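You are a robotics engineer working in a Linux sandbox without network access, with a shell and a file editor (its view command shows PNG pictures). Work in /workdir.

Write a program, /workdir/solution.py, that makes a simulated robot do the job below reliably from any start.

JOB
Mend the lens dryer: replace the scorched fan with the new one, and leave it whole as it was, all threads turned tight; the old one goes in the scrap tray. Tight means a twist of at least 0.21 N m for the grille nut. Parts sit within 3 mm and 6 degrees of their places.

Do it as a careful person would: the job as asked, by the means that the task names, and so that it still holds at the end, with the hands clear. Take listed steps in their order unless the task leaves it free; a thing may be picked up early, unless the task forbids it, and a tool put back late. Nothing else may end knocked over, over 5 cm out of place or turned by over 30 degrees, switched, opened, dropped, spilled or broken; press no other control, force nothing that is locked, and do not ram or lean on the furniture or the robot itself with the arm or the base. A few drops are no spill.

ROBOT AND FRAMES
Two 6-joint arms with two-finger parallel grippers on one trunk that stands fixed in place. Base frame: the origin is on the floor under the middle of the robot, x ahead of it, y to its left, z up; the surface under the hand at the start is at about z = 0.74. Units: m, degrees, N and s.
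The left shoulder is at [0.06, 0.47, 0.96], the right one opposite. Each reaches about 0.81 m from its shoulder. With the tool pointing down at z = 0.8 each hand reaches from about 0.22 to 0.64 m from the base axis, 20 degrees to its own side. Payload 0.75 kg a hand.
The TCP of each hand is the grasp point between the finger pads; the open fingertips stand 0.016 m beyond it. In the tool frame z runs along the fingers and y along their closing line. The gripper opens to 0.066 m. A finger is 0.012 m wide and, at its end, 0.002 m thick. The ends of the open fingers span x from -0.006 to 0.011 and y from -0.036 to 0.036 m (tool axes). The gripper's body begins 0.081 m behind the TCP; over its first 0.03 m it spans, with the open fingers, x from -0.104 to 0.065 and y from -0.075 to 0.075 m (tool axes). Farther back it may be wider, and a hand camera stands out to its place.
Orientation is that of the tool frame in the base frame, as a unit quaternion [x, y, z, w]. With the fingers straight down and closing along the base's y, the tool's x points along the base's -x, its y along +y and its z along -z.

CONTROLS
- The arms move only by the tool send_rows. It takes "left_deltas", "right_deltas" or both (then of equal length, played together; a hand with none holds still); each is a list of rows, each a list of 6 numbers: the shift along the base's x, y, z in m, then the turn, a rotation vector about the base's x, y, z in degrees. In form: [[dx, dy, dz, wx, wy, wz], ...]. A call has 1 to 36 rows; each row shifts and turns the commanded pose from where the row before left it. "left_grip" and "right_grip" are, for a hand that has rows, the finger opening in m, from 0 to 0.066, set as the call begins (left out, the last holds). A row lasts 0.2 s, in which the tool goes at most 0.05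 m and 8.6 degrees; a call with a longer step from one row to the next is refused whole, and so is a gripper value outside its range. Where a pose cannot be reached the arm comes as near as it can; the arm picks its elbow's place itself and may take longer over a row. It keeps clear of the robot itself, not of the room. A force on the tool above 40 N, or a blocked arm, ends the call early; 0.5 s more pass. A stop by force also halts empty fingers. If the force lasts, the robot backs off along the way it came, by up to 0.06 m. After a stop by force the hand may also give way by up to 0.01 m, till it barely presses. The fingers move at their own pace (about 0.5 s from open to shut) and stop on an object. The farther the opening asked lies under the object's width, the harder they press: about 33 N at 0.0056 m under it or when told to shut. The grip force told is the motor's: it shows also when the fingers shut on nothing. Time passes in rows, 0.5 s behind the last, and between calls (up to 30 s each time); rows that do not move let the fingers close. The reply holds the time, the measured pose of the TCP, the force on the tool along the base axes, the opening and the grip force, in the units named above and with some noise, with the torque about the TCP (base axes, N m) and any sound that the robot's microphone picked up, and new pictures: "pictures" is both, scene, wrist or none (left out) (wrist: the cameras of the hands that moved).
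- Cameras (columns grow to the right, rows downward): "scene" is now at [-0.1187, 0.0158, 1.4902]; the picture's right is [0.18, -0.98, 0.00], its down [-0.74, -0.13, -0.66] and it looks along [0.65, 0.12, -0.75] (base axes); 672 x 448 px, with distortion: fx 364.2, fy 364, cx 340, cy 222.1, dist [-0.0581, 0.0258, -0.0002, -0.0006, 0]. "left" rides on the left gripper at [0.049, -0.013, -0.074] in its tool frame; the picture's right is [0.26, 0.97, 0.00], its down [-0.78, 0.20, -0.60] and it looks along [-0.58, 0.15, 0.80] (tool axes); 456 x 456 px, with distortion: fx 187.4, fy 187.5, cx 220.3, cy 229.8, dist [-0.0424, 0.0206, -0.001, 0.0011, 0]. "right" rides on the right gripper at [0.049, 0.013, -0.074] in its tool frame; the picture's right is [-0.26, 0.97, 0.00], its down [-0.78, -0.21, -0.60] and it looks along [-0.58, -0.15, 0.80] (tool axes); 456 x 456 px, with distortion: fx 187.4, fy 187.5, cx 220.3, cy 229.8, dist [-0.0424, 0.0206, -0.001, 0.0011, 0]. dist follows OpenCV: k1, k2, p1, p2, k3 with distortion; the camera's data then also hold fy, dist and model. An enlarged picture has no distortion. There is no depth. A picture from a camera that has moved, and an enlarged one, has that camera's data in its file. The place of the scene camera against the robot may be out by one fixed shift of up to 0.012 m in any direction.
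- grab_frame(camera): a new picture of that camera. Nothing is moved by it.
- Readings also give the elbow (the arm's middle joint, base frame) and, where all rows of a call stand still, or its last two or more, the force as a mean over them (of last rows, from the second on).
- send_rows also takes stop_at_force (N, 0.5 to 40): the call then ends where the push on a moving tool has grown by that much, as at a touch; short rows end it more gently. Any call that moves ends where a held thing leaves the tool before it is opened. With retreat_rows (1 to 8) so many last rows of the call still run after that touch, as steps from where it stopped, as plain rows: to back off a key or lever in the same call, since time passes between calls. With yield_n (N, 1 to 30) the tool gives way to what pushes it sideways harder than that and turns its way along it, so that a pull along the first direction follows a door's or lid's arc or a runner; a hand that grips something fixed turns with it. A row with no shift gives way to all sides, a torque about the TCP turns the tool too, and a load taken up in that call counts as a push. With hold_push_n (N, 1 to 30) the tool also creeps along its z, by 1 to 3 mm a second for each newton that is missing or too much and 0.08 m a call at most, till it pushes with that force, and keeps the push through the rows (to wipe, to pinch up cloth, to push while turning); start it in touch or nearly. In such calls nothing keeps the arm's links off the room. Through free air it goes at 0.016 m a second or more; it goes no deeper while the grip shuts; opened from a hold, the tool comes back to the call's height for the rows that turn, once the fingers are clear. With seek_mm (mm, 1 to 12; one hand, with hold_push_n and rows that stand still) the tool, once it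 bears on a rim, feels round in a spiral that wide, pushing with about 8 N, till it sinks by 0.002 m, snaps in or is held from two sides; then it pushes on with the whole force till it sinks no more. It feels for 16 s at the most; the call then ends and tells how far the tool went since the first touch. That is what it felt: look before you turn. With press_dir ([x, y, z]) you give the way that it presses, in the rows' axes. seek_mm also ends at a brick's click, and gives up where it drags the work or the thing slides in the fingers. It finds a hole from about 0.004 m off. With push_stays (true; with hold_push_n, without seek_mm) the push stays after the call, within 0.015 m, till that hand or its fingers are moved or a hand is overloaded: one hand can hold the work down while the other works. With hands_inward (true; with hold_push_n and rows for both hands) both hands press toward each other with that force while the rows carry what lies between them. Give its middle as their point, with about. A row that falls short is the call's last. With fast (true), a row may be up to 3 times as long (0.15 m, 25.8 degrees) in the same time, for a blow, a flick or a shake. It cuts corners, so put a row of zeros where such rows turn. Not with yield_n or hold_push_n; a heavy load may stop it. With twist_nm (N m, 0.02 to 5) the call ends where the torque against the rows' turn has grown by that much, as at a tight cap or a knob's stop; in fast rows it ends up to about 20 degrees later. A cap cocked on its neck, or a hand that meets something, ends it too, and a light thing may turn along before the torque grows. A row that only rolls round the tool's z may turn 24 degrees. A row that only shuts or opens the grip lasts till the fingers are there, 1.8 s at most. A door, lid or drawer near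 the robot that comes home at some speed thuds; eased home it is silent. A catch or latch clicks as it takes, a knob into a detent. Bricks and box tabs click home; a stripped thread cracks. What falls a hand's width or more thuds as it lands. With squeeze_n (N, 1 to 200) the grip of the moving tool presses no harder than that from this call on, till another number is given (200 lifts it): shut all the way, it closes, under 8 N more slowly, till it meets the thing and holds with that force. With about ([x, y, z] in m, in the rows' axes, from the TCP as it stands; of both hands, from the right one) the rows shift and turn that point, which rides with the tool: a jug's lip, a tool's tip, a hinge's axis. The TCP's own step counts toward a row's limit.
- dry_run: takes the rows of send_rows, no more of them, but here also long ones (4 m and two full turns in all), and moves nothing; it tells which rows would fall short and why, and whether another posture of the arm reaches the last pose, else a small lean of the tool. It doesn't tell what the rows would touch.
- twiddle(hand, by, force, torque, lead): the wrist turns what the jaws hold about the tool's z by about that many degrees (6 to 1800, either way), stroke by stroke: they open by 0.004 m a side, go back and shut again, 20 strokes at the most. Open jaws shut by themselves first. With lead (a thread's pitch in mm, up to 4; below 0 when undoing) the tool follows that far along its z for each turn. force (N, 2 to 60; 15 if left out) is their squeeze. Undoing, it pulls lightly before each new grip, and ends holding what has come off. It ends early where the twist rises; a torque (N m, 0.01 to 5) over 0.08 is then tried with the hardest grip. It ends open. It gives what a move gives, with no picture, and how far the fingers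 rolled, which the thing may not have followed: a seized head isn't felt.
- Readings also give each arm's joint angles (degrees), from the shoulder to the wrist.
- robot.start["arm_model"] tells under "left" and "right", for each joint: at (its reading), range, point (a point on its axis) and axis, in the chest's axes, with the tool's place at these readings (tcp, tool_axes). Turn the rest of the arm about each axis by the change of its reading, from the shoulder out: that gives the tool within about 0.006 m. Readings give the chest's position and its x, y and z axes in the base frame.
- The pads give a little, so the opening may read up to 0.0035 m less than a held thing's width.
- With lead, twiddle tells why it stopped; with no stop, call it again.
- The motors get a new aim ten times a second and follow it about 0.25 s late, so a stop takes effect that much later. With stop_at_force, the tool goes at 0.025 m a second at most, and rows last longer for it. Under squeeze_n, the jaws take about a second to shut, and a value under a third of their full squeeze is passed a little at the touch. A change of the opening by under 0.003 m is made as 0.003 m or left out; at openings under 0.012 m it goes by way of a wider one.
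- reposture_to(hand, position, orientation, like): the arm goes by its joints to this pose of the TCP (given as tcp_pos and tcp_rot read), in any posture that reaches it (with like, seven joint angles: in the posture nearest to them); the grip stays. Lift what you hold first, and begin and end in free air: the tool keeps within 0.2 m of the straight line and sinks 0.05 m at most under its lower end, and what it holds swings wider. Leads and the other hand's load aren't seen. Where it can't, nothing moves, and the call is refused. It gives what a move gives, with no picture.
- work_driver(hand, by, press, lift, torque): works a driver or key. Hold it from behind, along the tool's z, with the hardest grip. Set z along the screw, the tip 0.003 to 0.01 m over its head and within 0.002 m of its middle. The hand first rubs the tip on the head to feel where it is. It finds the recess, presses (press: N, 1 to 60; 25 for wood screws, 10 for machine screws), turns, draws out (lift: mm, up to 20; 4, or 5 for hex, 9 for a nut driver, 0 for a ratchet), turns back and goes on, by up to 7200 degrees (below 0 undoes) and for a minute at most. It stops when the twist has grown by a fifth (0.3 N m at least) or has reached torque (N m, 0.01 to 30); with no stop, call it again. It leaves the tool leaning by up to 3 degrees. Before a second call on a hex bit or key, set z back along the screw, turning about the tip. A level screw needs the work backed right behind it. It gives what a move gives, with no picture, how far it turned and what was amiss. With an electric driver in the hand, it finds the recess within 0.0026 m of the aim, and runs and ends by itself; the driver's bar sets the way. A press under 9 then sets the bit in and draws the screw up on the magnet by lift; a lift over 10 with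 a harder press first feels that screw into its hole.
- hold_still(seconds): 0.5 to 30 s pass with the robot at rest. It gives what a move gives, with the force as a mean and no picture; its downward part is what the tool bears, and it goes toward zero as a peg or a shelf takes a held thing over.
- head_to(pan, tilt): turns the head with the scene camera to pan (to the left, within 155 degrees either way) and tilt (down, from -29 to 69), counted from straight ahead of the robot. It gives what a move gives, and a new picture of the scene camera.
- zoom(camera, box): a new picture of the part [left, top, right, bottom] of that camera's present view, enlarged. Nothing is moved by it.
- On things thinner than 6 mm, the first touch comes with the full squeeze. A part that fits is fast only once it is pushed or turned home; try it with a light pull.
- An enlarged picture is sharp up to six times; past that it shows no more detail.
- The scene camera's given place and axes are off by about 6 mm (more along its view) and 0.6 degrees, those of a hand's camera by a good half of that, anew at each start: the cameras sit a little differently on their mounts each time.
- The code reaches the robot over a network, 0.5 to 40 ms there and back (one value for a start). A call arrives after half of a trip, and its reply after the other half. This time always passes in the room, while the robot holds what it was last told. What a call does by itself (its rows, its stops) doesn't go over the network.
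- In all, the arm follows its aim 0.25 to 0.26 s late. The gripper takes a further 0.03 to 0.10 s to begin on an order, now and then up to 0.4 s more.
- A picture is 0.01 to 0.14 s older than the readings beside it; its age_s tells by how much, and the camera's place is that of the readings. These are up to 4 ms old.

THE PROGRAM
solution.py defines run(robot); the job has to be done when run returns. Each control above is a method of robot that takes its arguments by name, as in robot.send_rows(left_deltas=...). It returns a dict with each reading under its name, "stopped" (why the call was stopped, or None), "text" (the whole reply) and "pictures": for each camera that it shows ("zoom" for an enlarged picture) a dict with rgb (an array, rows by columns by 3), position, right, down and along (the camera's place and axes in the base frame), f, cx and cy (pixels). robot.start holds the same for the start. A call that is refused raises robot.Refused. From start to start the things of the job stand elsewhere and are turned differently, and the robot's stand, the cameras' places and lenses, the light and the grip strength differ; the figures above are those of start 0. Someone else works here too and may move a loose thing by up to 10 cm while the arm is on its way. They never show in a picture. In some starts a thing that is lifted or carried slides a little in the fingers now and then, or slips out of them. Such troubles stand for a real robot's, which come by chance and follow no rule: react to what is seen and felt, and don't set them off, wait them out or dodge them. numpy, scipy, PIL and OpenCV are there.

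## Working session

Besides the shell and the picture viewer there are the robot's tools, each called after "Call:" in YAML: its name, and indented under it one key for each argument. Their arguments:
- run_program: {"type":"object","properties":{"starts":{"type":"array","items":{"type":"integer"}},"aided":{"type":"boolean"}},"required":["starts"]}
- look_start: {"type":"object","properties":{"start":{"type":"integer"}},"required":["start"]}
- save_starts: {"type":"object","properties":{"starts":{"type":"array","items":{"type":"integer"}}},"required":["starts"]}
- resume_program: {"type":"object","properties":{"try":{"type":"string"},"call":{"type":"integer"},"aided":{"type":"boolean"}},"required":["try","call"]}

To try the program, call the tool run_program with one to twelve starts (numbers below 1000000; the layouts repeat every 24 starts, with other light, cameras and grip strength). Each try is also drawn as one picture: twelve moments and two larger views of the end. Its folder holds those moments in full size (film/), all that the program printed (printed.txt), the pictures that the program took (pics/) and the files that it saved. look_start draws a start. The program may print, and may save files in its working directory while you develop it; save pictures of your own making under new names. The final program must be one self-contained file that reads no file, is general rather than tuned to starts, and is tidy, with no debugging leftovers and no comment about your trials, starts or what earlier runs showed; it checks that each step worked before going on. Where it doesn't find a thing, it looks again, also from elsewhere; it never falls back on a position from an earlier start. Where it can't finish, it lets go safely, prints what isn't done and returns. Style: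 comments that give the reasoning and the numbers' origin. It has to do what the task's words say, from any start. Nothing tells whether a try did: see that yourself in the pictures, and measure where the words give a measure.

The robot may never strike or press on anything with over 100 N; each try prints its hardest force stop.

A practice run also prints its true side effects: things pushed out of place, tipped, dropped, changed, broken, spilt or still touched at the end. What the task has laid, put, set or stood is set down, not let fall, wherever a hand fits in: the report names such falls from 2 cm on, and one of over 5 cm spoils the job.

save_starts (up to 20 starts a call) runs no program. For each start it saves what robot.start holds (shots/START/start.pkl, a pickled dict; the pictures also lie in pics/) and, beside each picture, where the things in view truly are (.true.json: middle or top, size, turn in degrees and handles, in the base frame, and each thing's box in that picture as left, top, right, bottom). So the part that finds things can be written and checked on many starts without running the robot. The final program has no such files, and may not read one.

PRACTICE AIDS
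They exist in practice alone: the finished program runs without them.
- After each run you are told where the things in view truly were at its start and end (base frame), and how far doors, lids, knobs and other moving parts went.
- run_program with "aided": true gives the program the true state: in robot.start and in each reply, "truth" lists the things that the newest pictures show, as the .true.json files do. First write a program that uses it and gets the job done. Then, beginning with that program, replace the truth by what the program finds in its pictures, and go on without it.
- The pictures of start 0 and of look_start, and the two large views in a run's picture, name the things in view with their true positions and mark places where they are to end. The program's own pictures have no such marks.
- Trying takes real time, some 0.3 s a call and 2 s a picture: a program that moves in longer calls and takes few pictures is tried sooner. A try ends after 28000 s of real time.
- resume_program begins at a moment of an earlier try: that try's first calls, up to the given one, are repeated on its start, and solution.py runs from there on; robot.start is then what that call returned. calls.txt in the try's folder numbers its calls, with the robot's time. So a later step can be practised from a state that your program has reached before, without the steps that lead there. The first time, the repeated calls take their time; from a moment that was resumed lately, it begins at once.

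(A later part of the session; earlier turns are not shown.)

Call:
run_program:
  starts: [139,140,150,151,152,153,154,155,156,157,158,159]

```text
start 139: the program ran to its end; ended at 946 s after 659 calls; force stops 0; side effects: none; picture: runs/047_start139/film.png
truly, at the start (base frame, m): dryer base middle [0.363, 0.058, 0.795], turned -71.0 degrees; new fan middle [0.433, -0.128, 0.752], turned 128.0 degrees; fan shroud middle [0.362, 0.058, 0.794], turned -71.0 degrees; heater plate middle [0.362, 0.058, 0.815], turned -71.0 degrees; top grille middle [0.362, 0.058, 0.83], turned -71.0 degrees; grille nut middle [0.343, 0.115, 0.845], turned -71.0 degrees; grille nut middle [0.382, 0.001, 0.845], turned -71.0 degrees; scrap top [0.497, 0.34, 0.744], turned -90.0 degrees; scrap tray middle [0.497, 0.34, 0.752], turned -90.0 degrees
truly, at the end (base frame, m): dryer base middle [0.357, 0.062, 0.795], turned -70.0 degrees; fan shroud middle [0.357, 0.062, 0.794], turned -70.0 degrees; heater plate middle [0.357, 0.063, 0.815], turned -70.0 degrees; top grille middle [0.357, 0.063, 0.83], turned -70.0 degrees; grille nut middle [0.337, 0.118, 0.845], turned 147.0 degrees; grille nut middle [0.378, 0.006, 0.845], turned 139.0 degrees; scorched fan middle [0.497, 0.337, 0.756], turned -32.0 degrees; scrap top [0.497, 0.34, 0.744], turned -90.0 degrees; yellow show sunglasses left temple middle [0.37, -0.671, 0.767], turned to -0.0 degrees (shut 88.0, open 0.0); scrap tray middle [0.497, 0.34, 0.752], turned -90.0 degrees; show sunglasses middle [0.297, -0.74, 0.762], turned -90.0 degrees; season sign middle [0.492, -0.74, 0.767], turned -90.0 degrees; yellow show sunglasses right temple middle [0.373, -0.809, 0.767], turned to 0.0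 degrees (shut 88.0, open 0.0); sign holder middle [0.517, -0.74, 0.749], turned -90.0 degrees; teal show sunglasses left temple middle [0.32, -0.846, 0.766], turned to -0.0 degrees (shut 88.0, open 0.0)
truly, parts that move: yellow show sunglasses left temple turns from 88 (shut) to 0 (open) degrees: -0 at the start, -0 to -0 on the way, -0 at the end; yellow show sunglasses right temple turns from 88 (shut) to 0 (open) degrees: 0 at the start, 0 to 0 on the way, 0 at the end; teal show sunglasses left temple turns from 88 (shut) to 0 (open) degrees: -0 at the start, -0 to -0 on the way, -0 at the end

start 140: the program ran to its end; ended at 938 s after 672 calls; force stops 0; side effects: none; picture: runs/047_start140/film.png
truly, at the start (base frame, m): dryer base middle [0.385, 0.099, 0.795], turned -91.0 degrees; new fan middle [0.379, -0.097, 0.752], turned 154.0 degrees; fan shroud middle [0.385, 0.099, 0.794], turned -91.0 degrees; heater plate middle [0.385, 0.099, 0.815], turned -91.0 degrees; top grille middle [0.385, 0.099, 0.83], turned -91.0 degrees; grille nut middle [0.386, 0.159, 0.845], turned -91.0 degrees; grille nut middle [0.384, 0.039, 0.845], turned -91.0 degrees; scrap top [0.447, 0.34, 0.744], turned -90.0 degrees; scrap tray middle [0.447, 0.34, 0.752], turned -90.0 degrees; leaflet middle [0.633, 0.023, 0.873], turned -80.0 degrees
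truly, at the end (base frame, m): dryer base middle [0.359, 0.104, 0.795], turned -92.0 degrees; fan shroud middle [0.359, 0.104, 0.794], turned -92.0 degrees; heater plate middle [0.359, 0.104, 0.815], turned -92.0 degrees; top grille middle [0.359, 0.104, 0.83], turned -92.0 degrees; grille nut middle [0.361, 0.164, 0.845], turned 127.0 degrees; grille nut middle [0.357, 0.044, 0.845], turned 46.0 degrees; scorched fan middle [0.446, 0.342, 0.756], turned -43.0 degrees; scrap top [0.447, 0.34, 0.744], turned -90.0 degrees; yellow show sunglasses left temple middle [0.32, -0.671, 0.767], turned to -0.0 degrees (shut 88.0, open 0.0); scrap tray middle [0.447, 0.34, 0.752], turned -90.0 degrees; show sunglasses middle [0.247, -0.74, 0.762], turned -90.0 degrees; sign holder middle [0.467, -0.74, 0.749], turned -90.0 degrees; yellow show sunglasses right temple middle [0.323, -0.809, 0.767], turned to 0.0 degrees (shut 88.0, open 0.0); teal show sunglasses left temple middle [0.27, -0.846, 0.766], turned to -0.0 degrees (shut 88.0, open 0.0)
truly, parts that move: yellow show sunglasses left temple turns from 88 (shut) to 0 (open) degrees: -0 at the start, -0 to -0 on the way, -0 at the end; yellow show sunglasses right temple turns from 88 (shut) to 0 (open) degrees: 0 at the start, 0 to 0 on the way, 0 at the end; teal show sunglasses left temple turns from 88 (shut) to 0 (open) degrees: -0 at the start, -0 to -0 on the way, -0 at the end

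start 150: the program ran to its end; ended at 970 s after 680 calls; force stops 0; side effects: none; picture: runs/047_start150/film.png
truly, at the start (base frame, m): dryer base middle [0.39, -0.041, 0.795], turned -67.0 degrees; new fan middle [0.555, -0.311, 0.752], turned 147.0 degrees; fan shroud middle [0.39, -0.041, 0.794], turned -67.0 degrees; heater plate middle [0.39, -0.041, 0.815], turned -67.0 degrees; top grille middle [0.39, -0.041, 0.83], turned -67.0 degrees; grille nut middle [0.367, 0.014, 0.845], turned -67.0 degrees; grille nut middle [0.413, -0.096, 0.845], turned -67.0 degrees; scrap top [0.547, 0.34, 0.744], turned -90.0 degrees; scrap tray middle [0.547, 0.34, 0.752], turned -90.0 degrees; leaflet middle [0.663, -0.02, 0.873], turned -82.0 degrees
truly, at the end (base frame, m): dryer base middle [0.384, -0.038, 0.795], turned -68.0 degrees; fan shroud middle [0.384, -0.038, 0.794], turned -68.0 degrees; heater plate middle [0.384, -0.038, 0.815], turned -68.0 degrees; top grille middle [0.384, -0.037, 0.83], turned -68.0 degrees; grille nut middle [0.362, 0.018, 0.845], turned 98.0 degrees; grille nut middle [0.407, -0.093, 0.845], turned -160.0 degrees; scorched fan middle [0.543, 0.334, 0.756], turned -34.0 degrees; scrap top [0.547, 0.34, 0.744], turned -90.0 degrees; yellow show sunglasses left temple middle [0.42, -0.671, 0.767], turned to -0.0 degrees (shut 88.0, open 0.0); show sunglasses middle [0.347, -0.74, 0.762], turned -90.0 degrees; scrap tray middle [0.547, 0.34, 0.752], turned -90.0 degrees; yellow show sunglasses right temple middle [0.423, -0.809, 0.767], turned to 0.0 degrees (shut 88.0, open 0.0); season sign middle [0.542, -0.74, 0.767], turned -90.0 degrees; teal show sunglasses left temple middle [0.37, -0.846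, 0.766], turned to -0.0 degrees (shut 88.0, open 0.0)
truly, parts that move: yellow show sunglasses left temple turns from 88 (shut) to 0 (open) degrees: -0 at the start, -0 to -0 on the way, -0 at the end; yellow show sunglasses right temple turns from 88 (shut) to 0 (open) degrees: 0 at the start, 0 to 0 on the way, 0 at the end; teal show sunglasses left temple turns from 88 (shut) to 0 (open) degrees: -0 at the start, -0 to -0 on the way, -0 at the end

start 151: the program ran to its end; ended at 985 s after 689 calls; force stops 0; side effects: none; picture: runs/047_start151/film.png
truly, at the start (base frame, m): dryer base middle [0.423, 0.019, 0.795], turned -139.0 degrees; new fan middle [0.287, -0.202, 0.752], turned 55.0 degrees; fan shroud middle [0.423, 0.019, 0.794], turned -139.0 degrees; heater plate middle [0.423, 0.019, 0.815], turned -139.0 degrees; top grille middle [0.423, 0.019, 0.83], turned -139.0 degrees; grille nut middle [0.469, 0.058, 0.845], turned -139.0 degrees; grille nut middle [0.378, -0.02, 0.845], turned -139.0 degrees; scrap top [0.497, 0.34, 0.744], turned -90.0 degrees; scrap tray middle [0.497, 0.34, 0.752], turned -90.0 degrees; leaflet middle [0.684, -0.035, 0.873], turned -81.0 degrees
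truly, at the end (base frame, m): dryer base middle [0.416, 0.019, 0.795], turned -132.0 degrees; fan shroud middle [0.415, 0.02, 0.794], turned -132.0 degrees; heater plate middle [0.415, 0.02, 0.815], turned -132.0 degrees; top grille middle [0.415, 0.02, 0.83], turned -132.0 degrees; grille nut middle [0.456, 0.064, 0.845], turned -3.0 degrees; grille nut middle [0.375, -0.026, 0.845], turned 44.0 degrees; scorched fan middle [0.496, 0.339, 0.756], turned -44.0 degrees; scrap top [0.497, 0.34, 0.744], turned -90.0 degrees; yellow show sunglasses left temple middle [0.37, -0.671, 0.767], turned to -0.0 degrees (shut 88.0, open 0.0); scrap tray middle [0.497, 0.34, 0.752], turned -90.0 degrees; show sunglasses middle [0.297, -0.74, 0.762], turned -90.0 degrees; small mirror middle [0.542, -0.74, 0.784], turned -90.0 degrees; yellow show sunglasses right temple middle [0.373, -0.809, 0.767], turned to 0.0 degrees (shut 88.0, open 0.0); teal show sunglasses left temple middle [0.32, -0.846, 0.766], turned to -0.0 degrees (shut 88.0, open 0.0)
truly, parts that move: yellow show sunglasses left temple turns from 88 (shut) to 0 (open) degrees: -0 at the start, -0 to -0 on the way, -0 at the end; yellow show sunglasses right temple turns from 88 (shut) to 0 (open) degrees: 0 at the start, 0 to 0 on the way, 0 at the end; teal show sunglasses left temple turns from 88 (shut) to 0 (open) degrees: -0 at the start, -0 to -0 on the way, -0 at the end

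start 152: the program ran to its end; ended at 923 s after 647 calls; force stops 0; side effects: none; picture: runs/047_start152/film.png
truly, at the start (base frame, m): dryer base middle [0.377, 0.014, 0.795], turned -157.0 degrees; new fan middle [0.358, -0.192, 0.752], turned -127.0 degrees; fan shroud middle [0.377, 0.014, 0.794], turned -157.0 degrees; heater plate middle [0.377, 0.014, 0.815], turned -157.0 degrees; top grille middle [0.377, 0.014, 0.83], turned -157.0 degrees; grille nut middle [0.432, 0.038, 0.845], turned -157.0 degrees; grille nut middle [0.322, -0.01, 0.845], turned -157.0 degrees; scrap top [0.447, 0.34, 0.744], turned -90.0 degrees; scrap tray middle [0.447, 0.34, 0.752], turned -90.0 degrees; leaflet middle [0.665, -0.035, 0.873], turned -86.0 degrees
truly, at the end (base frame, m): dryer base middle [0.373, 0.017, 0.795], turned -143.0 degrees; fan shroud middle [0.372, 0.018, 0.794], turned -143.0 degrees; heater plate middle [0.372, 0.018, 0.815], turned -143.0 degrees; top grille middle [0.372, 0.017, 0.83], turned -143.0 degrees; grille nut middle [0.421, 0.053, 0.845], turned -39.0 degrees; grille nut middle [0.325, -0.019, 0.845], turned 30.0 degrees; scorched fan middle [0.439, 0.344, 0.756], turned -172.0 degrees; scrap top [0.447, 0.34, 0.744], turned -90.0 degrees; yellow show sunglasses left temple middle [0.32, -0.671, 0.767], turned to -0.0 degrees (shut 88.0, open 0.0); scrap tray middle [0.447, 0.34, 0.752], turned -90.0 degrees; show sunglasses middle [0.247, -0.74, 0.762], turned -90.0 degrees; season sign middle [0.442, -0.74, 0.767], turned -90.0 degrees; sign holder middle [0.467, -0.74, 0.749], turned -90.0 degrees; yellow show sunglasses right temple middle [0.323, -0.809, 0.767], turned to 0.0 degrees (shut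 88.0, open 0.0); teal show sunglasses left temple middle [0.27, -0.846, 0.766], turned to -0.0 degrees (shut 88.0, open 0.0)
truly, parts that move: yellow show sunglasses left temple turns from 88 (shut) to 0 (open) degrees: -0 at the start, -0 to -0 on the way, -0 at the end; yellow show sunglasses right temple turns from 88 (shut) to 0 (open) degrees: 0 at the start, 0 to 0 on the way, 0 at the end; teal show sunglasses left temple turns from 88 (shut) to 0 (open) degrees: -0 at the start, -0 to -0 on the way, -0 at the end

start 153: the program ran to its end; ended at 933 s after 656 calls; force stops 0; side effects: none; picture: runs/047_start153/film.png
truly, at the start (base frame, m): dryer base middle [0.347, 0.027, 0.795], turned -64.0 degrees; new fan middle [0.399, -0.129, 0.752], turned 159.0 degrees; fan shroud middle [0.347, 0.027, 0.794], turned -64.0 degrees; heater plate middle [0.347, 0.027, 0.815], turned -64.0 degrees; top grille middle [0.347, 0.027, 0.83], turned -64.0 degrees; grille nut middle [0.321, 0.081, 0.845], turned -64.0 degrees; grille nut middle [0.374, -0.027, 0.845], turned -64.0 degrees; scrap top [0.447, 0.34, 0.744], turned -90.0 degrees; leaflet middle [0.638, -0.095, 0.873], turned -76.0 degrees; scrap tray middle [0.447, 0.34, 0.752], turned -90.0 degrees
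truly, at the end (base frame, m): dryer base middle [0.345, 0.03, 0.795], turned -65.0 degrees; fan shroud middle [0.345, 0.029, 0.794], turned -65.0 degrees; heater plate middle [0.345, 0.03, 0.815], turned -65.0 degrees; top grille middle [0.345, 0.03, 0.83], turned -65.0 degrees; grille nut middle [0.32, 0.084, 0.845], turned 87.0 degrees; grille nut middle [0.371, -0.025, 0.845], turned -147.0 degrees; scorched fan middle [0.446, 0.341, 0.756], turned -15.0 degrees; scrap top [0.447, 0.34, 0.744], turned -90.0 degrees; yellow show sunglasses left temple middle [0.32, -0.671, 0.767], turned to -0.0 degrees (shut 88.0, open 0.0); scrap tray middle [0.447, 0.34, 0.752], turned -90.0 degrees; show sunglasses middle [0.247, -0.74, 0.762], turned -90.0 degrees; small mirror middle [0.492, -0.74, 0.784], turned -90.0 degrees; yellow show sunglasses right temple middle [0.323, -0.809, 0.767], turned to 0.0 degrees (shut 88.0, open 0.0); teal show sunglasses left temple middle [0.27, -0.846, 0.766], turned to -0.0 degrees (shut 88.0, open 0.0)
truly, parts that move: yellow show sunglasses left temple turns from 88 (shut) to 0 (open) degrees: -0 at the start, -0 to -0 on the way, -0 at the end; yellow show sunglasses right temple turns from 88 (shut) to 0 (open) degrees: 0 at the start, 0 to 0 on the way, 0 at the end; teal show sunglasses left temple turns from 88 (shut) to 0 (open) degrees: -0 at the start, -0 to -0 on the way, -0 at the end

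start 154: the program ran to its end; ended at 917 s after 649 calls; force stops 0; side effects: none; picture: runs/047_start154/film.png
truly, at the start (base frame, m): dryer base middle [0.4, 0.002, 0.795], turned -82.0 degrees; new fan middle [0.44, -0.212, 0.752], turned 48.0 degrees; fan shroud middle [0.4, 0.002, 0.794], turned -82.0 degrees; heater plate middle [0.4, 0.002, 0.815], turned -82.0 degrees; top grille middle [0.4, 0.002, 0.83], turned -82.0 degrees; grille nut middle [0.392, 0.061, 0.845], turned -82.0 degrees; grille nut middle [0.408, -0.058, 0.845], turned -82.0 degrees; scrap top [0.447, 0.34, 0.744], turned -90.0 degrees; scrap tray middle [0.447, 0.34, 0.752], turned -90.0 degrees; leaflet middle [0.665, -0.003, 0.873], turned -104.0 degrees
truly, at the end (base frame, m): dryer base middle [0.396, -0.004, 0.795], turned -84.0 degrees; fan shroud middle [0.395, -0.003, 0.794], turned -84.0 degrees; heater plate middle [0.395, -0.003, 0.815], turned -84.0 degrees; top grille middle [0.395, -0.003, 0.83], turned -84.0 degrees; grille nut middle [0.389, 0.056, 0.845], turned 73.0 degrees; grille nut middle [0.402, -0.063, 0.845], turned 116.0 degrees; scorched fan middle [0.442, 0.341, 0.756], turned -39.0 degrees; scrap top [0.447, 0.34, 0.744], turned -90.0 degrees; yellow show sunglasses left temple middle [0.32, -0.671, 0.767], turned to -0.0 degrees (shut 88.0, open 0.0); scrap tray middle [0.447, 0.34, 0.752], turned -90.0 degrees; show sunglasses middle [0.247, -0.74, 0.762], turned -90.0 degrees; small mirror middle [0.492, -0.74, 0.784], turned -90.0 degrees; sign holder middle [0.467, -0.74, 0.749], turned -90.0 degrees; yellow show sunglasses right temple middle [0.323, -0.809, 0.767], turned to 0.0 degrees (shut 88.0, open 0.0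); teal show sunglasses left temple middle [0.27, -0.846, 0.766], turned to -0.0 degrees (shut 88.0, open 0.0)
truly, parts that move: yellow show sunglasses left temple turns from 88 (shut) to 0 (open) degrees: -0 at the start, -0 to -0 on the way, -0 at the end; yellow show sunglasses right temple turns from 88 (shut) to 0 (open) degrees: 0 at the start, 0 to 0 on the way, 0 at the end; teal show sunglasses left temple turns from 88 (shut) to 0 (open) degrees: -0 at the start, -0 to -0 on the way, -0 at the end

start 155: the program ran to its end; ended at 994 s after 661 calls; force stops 0; side effects: none; picture: runs/047_start155/film.png
truly, at the start (base frame, m): dryer base middle [0.407, -0.012, 0.795], turned -120.0 degrees; new fan middle [0.316, -0.21, 0.752], turned 75.0 degrees; fan shroud middle [0.406, -0.012, 0.794], turned -120.0 degrees; heater plate middle [0.406, -0.012, 0.815], turned -120.0 degrees; top grille middle [0.406, -0.012, 0.83], turned -120.0 degrees; grille nut middle [0.437, 0.04, 0.845], turned -120.0 degrees; grille nut middle [0.376, -0.064, 0.845], turned -120.0 degrees; scrap top [0.447, 0.34, 0.744], turned -90.0 degrees; scrap tray middle [0.447, 0.34, 0.752], turned -90.0 degrees; leaflet middle [0.641, -0.036, 0.873], turned -97.0 degrees
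truly, at the end (base frame, m): dryer base middle [0.403, -0.006, 0.795], turned -117.0 degrees; fan shroud middle [0.403, -0.005, 0.794], turned -117.0 degrees; heater plate middle [0.403, -0.005, 0.815], turned -116.0 degrees; top grille middle [0.403, -0.005, 0.83], turned -116.0 degrees; grille nut middle [0.43, 0.048, 0.845], turned 56.0 degrees; grille nut middle [0.376, -0.059, 0.845], turned 86.0 degrees; scorched fan middle [0.439, 0.341, 0.756], turned -41.0 degrees; scrap top [0.447, 0.34, 0.744], turned -90.0 degrees; yellow show sunglasses left temple middle [0.32, -0.671, 0.767], turned to -0.0 degrees (shut 88.0, open 0.0); scrap tray middle [0.447, 0.34, 0.752], turned -90.0 degrees; show sunglasses middle [0.247, -0.74, 0.762], turned -90.0 degrees; small mirror middle [0.492, -0.74, 0.784], turned -90.0 degrees; sign holder middle [0.467, -0.74, 0.749], turned -90.0 degrees; yellow show sunglasses right temple middle [0.323, -0.809, 0.767], turned to 0.0 degrees (shut 88.0, open 0.0); teal show sunglasses left temple middle [0.27, -0.846, 0.766], turned to -0.0 degrees (shut 88.0, open 0.0)
truly, parts that move: yellow show sunglasses left temple turns from 88 (shut) to 0 (open) degrees: -0 at the start, -0 to -0 on the way, -0 at the end; yellow show sunglasses right temple turns from 88 (shut) to 0 (open) degrees: 0 at the start, 0 to 0 on the way, 0 at the end; teal show sunglasses left temple turns from 88 (shut) to 0 (open) degrees: -0 at the start, -0 to -0 on the way, -0 at the end; pink show sunglasses left temple turns from 88 (shut) to 0 (open) degrees: -0 at the start, -0 to -0 on the way, -0 at the end

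start 156: the program ran to its end; ended at 937 s after 644 calls; force stops 0; side effects: none; picture: runs/047_start156/film.png
truly, at the start (base frame, m): dryer base middle [0.384, 0.031, 0.795], turned -126.0 degrees; new fan middle [0.301, -0.157, 0.752], turned 135.0 degrees; fan shroud middle [0.383, 0.031, 0.794], turned -126.0 degrees; heater plate middle [0.383, 0.031, 0.815], turned -126.0 degrees; top grille middle [0.383, 0.031, 0.83], turned -126.0 degrees; grille nut middle [0.419, 0.079, 0.845], turned -126.0 degrees; grille nut middle [0.348, -0.018, 0.845], turned -126.0 degrees; scrap top [0.497, 0.34, 0.744], turned -90.0 degrees; leaflet middle [0.695, 0.015, 0.873], turned -105.0 degrees; scrap tray middle [0.497, 0.34, 0.752], turned -90.0 degrees
truly, at the end (base frame, m): dryer base middle [0.375, 0.031, 0.795], turned -121.0 degrees; fan shroud middle [0.374, 0.031, 0.794], turned -121.0 degrees; heater plate middle [0.375, 0.031, 0.815], turned -121.0 degrees; top grille middle [0.375, 0.031, 0.83], turned -121.0 degrees; grille nut middle [0.406, 0.082, 0.845], turned 27.0 degrees; grille nut middle [0.344, -0.021, 0.845], turned 97.0 degrees; scorched fan middle [0.493, 0.342, 0.756], turned -43.0 degrees; scrap top [0.497, 0.34, 0.744], turned -90.0 degrees; yellow show sunglasses left temple middle [0.37, -0.671, 0.767], turned to -0.0 degrees (shut 88.0, open 0.0); scrap tray middle [0.497, 0.34, 0.752], turned -90.0 degrees; show sunglasses middle [0.297, -0.74, 0.762], turned -90.0 degrees; yellow show sunglasses right temple middle [0.373, -0.809, 0.767], turned to 0.0 degrees (shut 88.0, open 0.0); small mirror middle [0.542, -0.74, 0.784], turned -90.0 degrees; sign holder middle [0.517, -0.74, 0.749], turned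 -90.0 degrees; teal show sunglasses left temple middle [0.32, -0.846, 0.766], turned to -0.0 degrees (shut 88.0, open 0.0)
truly, parts that move: yellow show sunglasses left temple turns from 88 (shut) to 0 (open) degrees: -0 at the start, -0 to -0 on the way, -0 at the end; yellow show sunglasses right temple turns from 88 (shut) to 0 (open) degrees: 0 at the start, 0 to 0 on the way, 0 at the end; teal show sunglasses left temple turns from 88 (shut) to 0 (open) degrees: -0 at the start, -0 to -0 on the way, -0 at the end

start 157: the program ran to its end; ended at 979 s after 679 calls; force stops 0; side effects: none; picture: runs/047_start157/film.png
truly, at the start (base frame, m): dryer base middle [0.336, 0.055, 0.795], turned -79.0 degrees; new fan middle [0.273, -0.283, 0.752], turned -73.0 degrees; fan shroud middle [0.335, 0.055, 0.794], turned -79.0 degrees; heater plate middle [0.335, 0.055, 0.815], turned -79.0 degrees; top grille middle [0.335, 0.055, 0.83], turned -79.0 degrees; grille nut middle [0.324, 0.114, 0.845], turned -79.0 degrees; grille nut middle [0.347, -0.004, 0.845], turned -79.0 degrees; scrap top [0.447, 0.34, 0.744], turned -90.0 degrees; leaflet middle [0.573, -0.042, 0.873], turned -98.0 degrees; scrap tray middle [0.447, 0.34, 0.752], turned -90.0 degrees
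truly, at the end (base frame, m): dryer base middle [0.331, 0.052, 0.795], turned -80.0 degrees; fan shroud middle [0.331, 0.051, 0.794], turned -80.0 degrees; heater plate middle [0.331, 0.052, 0.815], turned -80.0 degrees; top grille middle [0.331, 0.052, 0.83], turned -80.0 degrees; grille nut middle [0.321, 0.111, 0.845], turned 100.0 degrees; grille nut middle [0.342, -0.007, 0.845], turned -170.0 degrees; scorched fan middle [0.446, 0.343, 0.756], turned -44.0 degrees; scrap top [0.447, 0.34, 0.744], turned -90.0 degrees; yellow show sunglasses left temple middle [0.32, -0.671, 0.767], turned to -0.0 degrees (shut 88.0, open 0.0); scrap tray middle [0.447, 0.34, 0.752], turned -90.0 degrees; show sunglasses middle [0.247, -0.74, 0.762], turned -90.0 degrees; small mirror middle [0.492, -0.74, 0.784], turned -90.0 degrees; sign holder middle [0.467, -0.74, 0.749], turned -90.0 degrees; yellow show sunglasses right temple middle [0.323, -0.809, 0.767], turned to 0.0 degrees (shut 88.0, open 0.0); teal show sunglasses left temple middle [0.27, -0.846, 0.766], turned to -0.0 degrees (shut 88.0, open 0.0)
truly, parts that move: yellow show sunglasses left temple turns from 88 (shut) to 0 (open) degrees: -0 at the start, -0 to -0 on the way, -0 at the end; yellow show sunglasses right temple turns from 88 (shut) to 0 (open) degrees: 0 at the start, 0 to 0 on the way, 0 at the end; teal show sunglasses left temple turns from 88 (shut) to 0 (open) degrees: -0 at the start, -0 to -0 on the way, -0 at the end

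start 158: the program ran to its end; ended at 1033 s after 677 calls; force stops 0; side effects: none; picture: runs/047_start158/film.png
truly, at the start (base frame, m): dryer base middle [0.322, 0.099, 0.795], turned -96.0 degrees; new fan middle [0.33, -0.154, 0.752], turned 177.0 degrees; fan shroud middle [0.321, 0.099, 0.794], turned -96.0 degrees; heater plate middle [0.321, 0.099, 0.815], turned -96.0 degrees; top grille middle [0.321, 0.099, 0.83], turned -96.0 degrees; grille nut middle [0.328, 0.159, 0.845], turned -96.0 degrees; grille nut middle [0.315, 0.039, 0.845], turned -96.0 degrees; scrap top [0.447, 0.34, 0.744], turned -90.0 degrees; scrap tray middle [0.447, 0.34, 0.752], turned -90.0 degrees; leaflet middle [0.621, -0.152, 0.873], turned -81.0 degrees
truly, at the end (base frame, m): dryer base middle [0.306, 0.106, 0.795], turned -97.0 degrees; fan shroud middle [0.306, 0.107, 0.794], turned -97.0 degrees; heater plate middle [0.305, 0.106, 0.815], turned -97.0 degrees; top grille middle [0.306, 0.106, 0.83], turned -97.0 degrees; grille nut middle [0.313, 0.166, 0.845], turned 17.0 degrees; grille nut middle [0.298, 0.047, 0.845], turned 96.0 degrees; scorched fan middle [0.443, 0.341, 0.756], turned -43.0 degrees; scrap top [0.447, 0.34, 0.744], turned -90.0 degrees; yellow show sunglasses left temple middle [0.32, -0.671, 0.767], turned to -0.0 degrees (shut 88.0, open 0.0); scrap tray middle [0.447, 0.34, 0.752], turned -90.0 degrees; show sunglasses middle [0.247, -0.74, 0.762], turned -90.0 degrees; season sign middle [0.442, -0.74, 0.767], turned -90.0 degrees; sign holder middle [0.467, -0.74, 0.749], turned -90.0 degrees; yellow show sunglasses right temple middle [0.323, -0.809, 0.767], turned to 0.0 degrees (shut 88.0, open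 0.0); teal show sunglasses left temple middle [0.27, -0.846, 0.766], turned to -0.0 degrees (shut 88.0, open 0.0)
truly, parts that move: yellow show sunglasses right temple turns from 88 (shut) to 0 (open) degrees: 0 at the start, 0 to 0 on the way, 0 at the end; teal show sunglasses left temple turns from 88 (shut) to 0 (open) degrees: -0 at the start, -0 to -0 on the way, -0 at the end; yellow show sunglasses left temple turns from 88 (shut) to 0 (open) degrees: -0 at the start, -0 to -0 on the way, -0 at the end

start 159: the program ran to its end; ended at 1168 s after 898 calls; force stops 0; side effects: none; picture: runs/047_start159/film.png
truly, at the start (base frame, m): dryer base middle [0.37, 0.061, 0.795], turned -84.0 degrees; new fan middle [0.336, -0.239, 0.752], turned 49.0 degrees; fan shroud middle [0.37, 0.061, 0.794], turned -84.0 degrees; heater plate middle [0.37, 0.061, 0.815], turned -84.0 degrees; top grille middle [0.37, 0.061, 0.83], turned -84.0 degrees; grille nut middle [0.364, 0.121, 0.845], turned -84.0 degrees; grille nut middle [0.376, 0.002, 0.845], turned -84.0 degrees; scrap top [0.447, 0.34, 0.744], turned -90.0 degrees; scrap tray middle [0.447, 0.34, 0.752], turned -90.0 degrees; leaflet middle [0.632, -0.167, 0.873], turned -84.0 degrees
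truly, at the end (base frame, m): dryer base middle [0.367, 0.068, 0.795], turned -79.0 degrees; fan shroud middle [0.367, 0.068, 0.794], turned -79.0 degrees; heater plate middle [0.367, 0.068, 0.815], turned -79.0 degrees; top grille middle [0.367, 0.068, 0.83], turned -79.0 degrees; grille nut middle [0.356, 0.127, 0.845], turned 84.0 degrees; grille nut middle [0.378, 0.009, 0.845], turned 138.0 degrees; scorched fan middle [0.445, 0.342, 0.756], turned -41.0 degrees; scrap top [0.447, 0.34, 0.744], turned -90.0 degrees; yellow show sunglasses left temple middle [0.32, -0.671, 0.767], turned to -0.0 degrees (shut 88.0, open 0.0); scrap tray middle [0.447, 0.34, 0.752], turned -90.0 degrees; show sunglasses middle [0.247, -0.74, 0.762], turned -90.0 degrees; small mirror middle [0.492, -0.74, 0.784], turned -90.0 degrees; yellow show sunglasses right temple middle [0.323, -0.809, 0.767], turned to 0.0 degrees (shut 88.0, open 0.0); teal show sunglasses left temple middle [0.27, -0.846, 0.766], turned to -0.0 degrees (shut 88.0, open 0.0)
truly, parts that move: yellow show sunglasses left temple turns from 88 (shut) to 0 (open) degrees: -0 at the start, -0 to -0 on the way, -0 at the end; yellow show sunglasses right temple turns from 88 (shut) to 0 (open) degrees: 0 at the start, 0 to 0 on the way, 0 at the end; teal show sunglasses left temple turns from 88 (shut) to 0 (open) degrees: -0 at the start, -0 to -0 on the way, -0 at the end
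```

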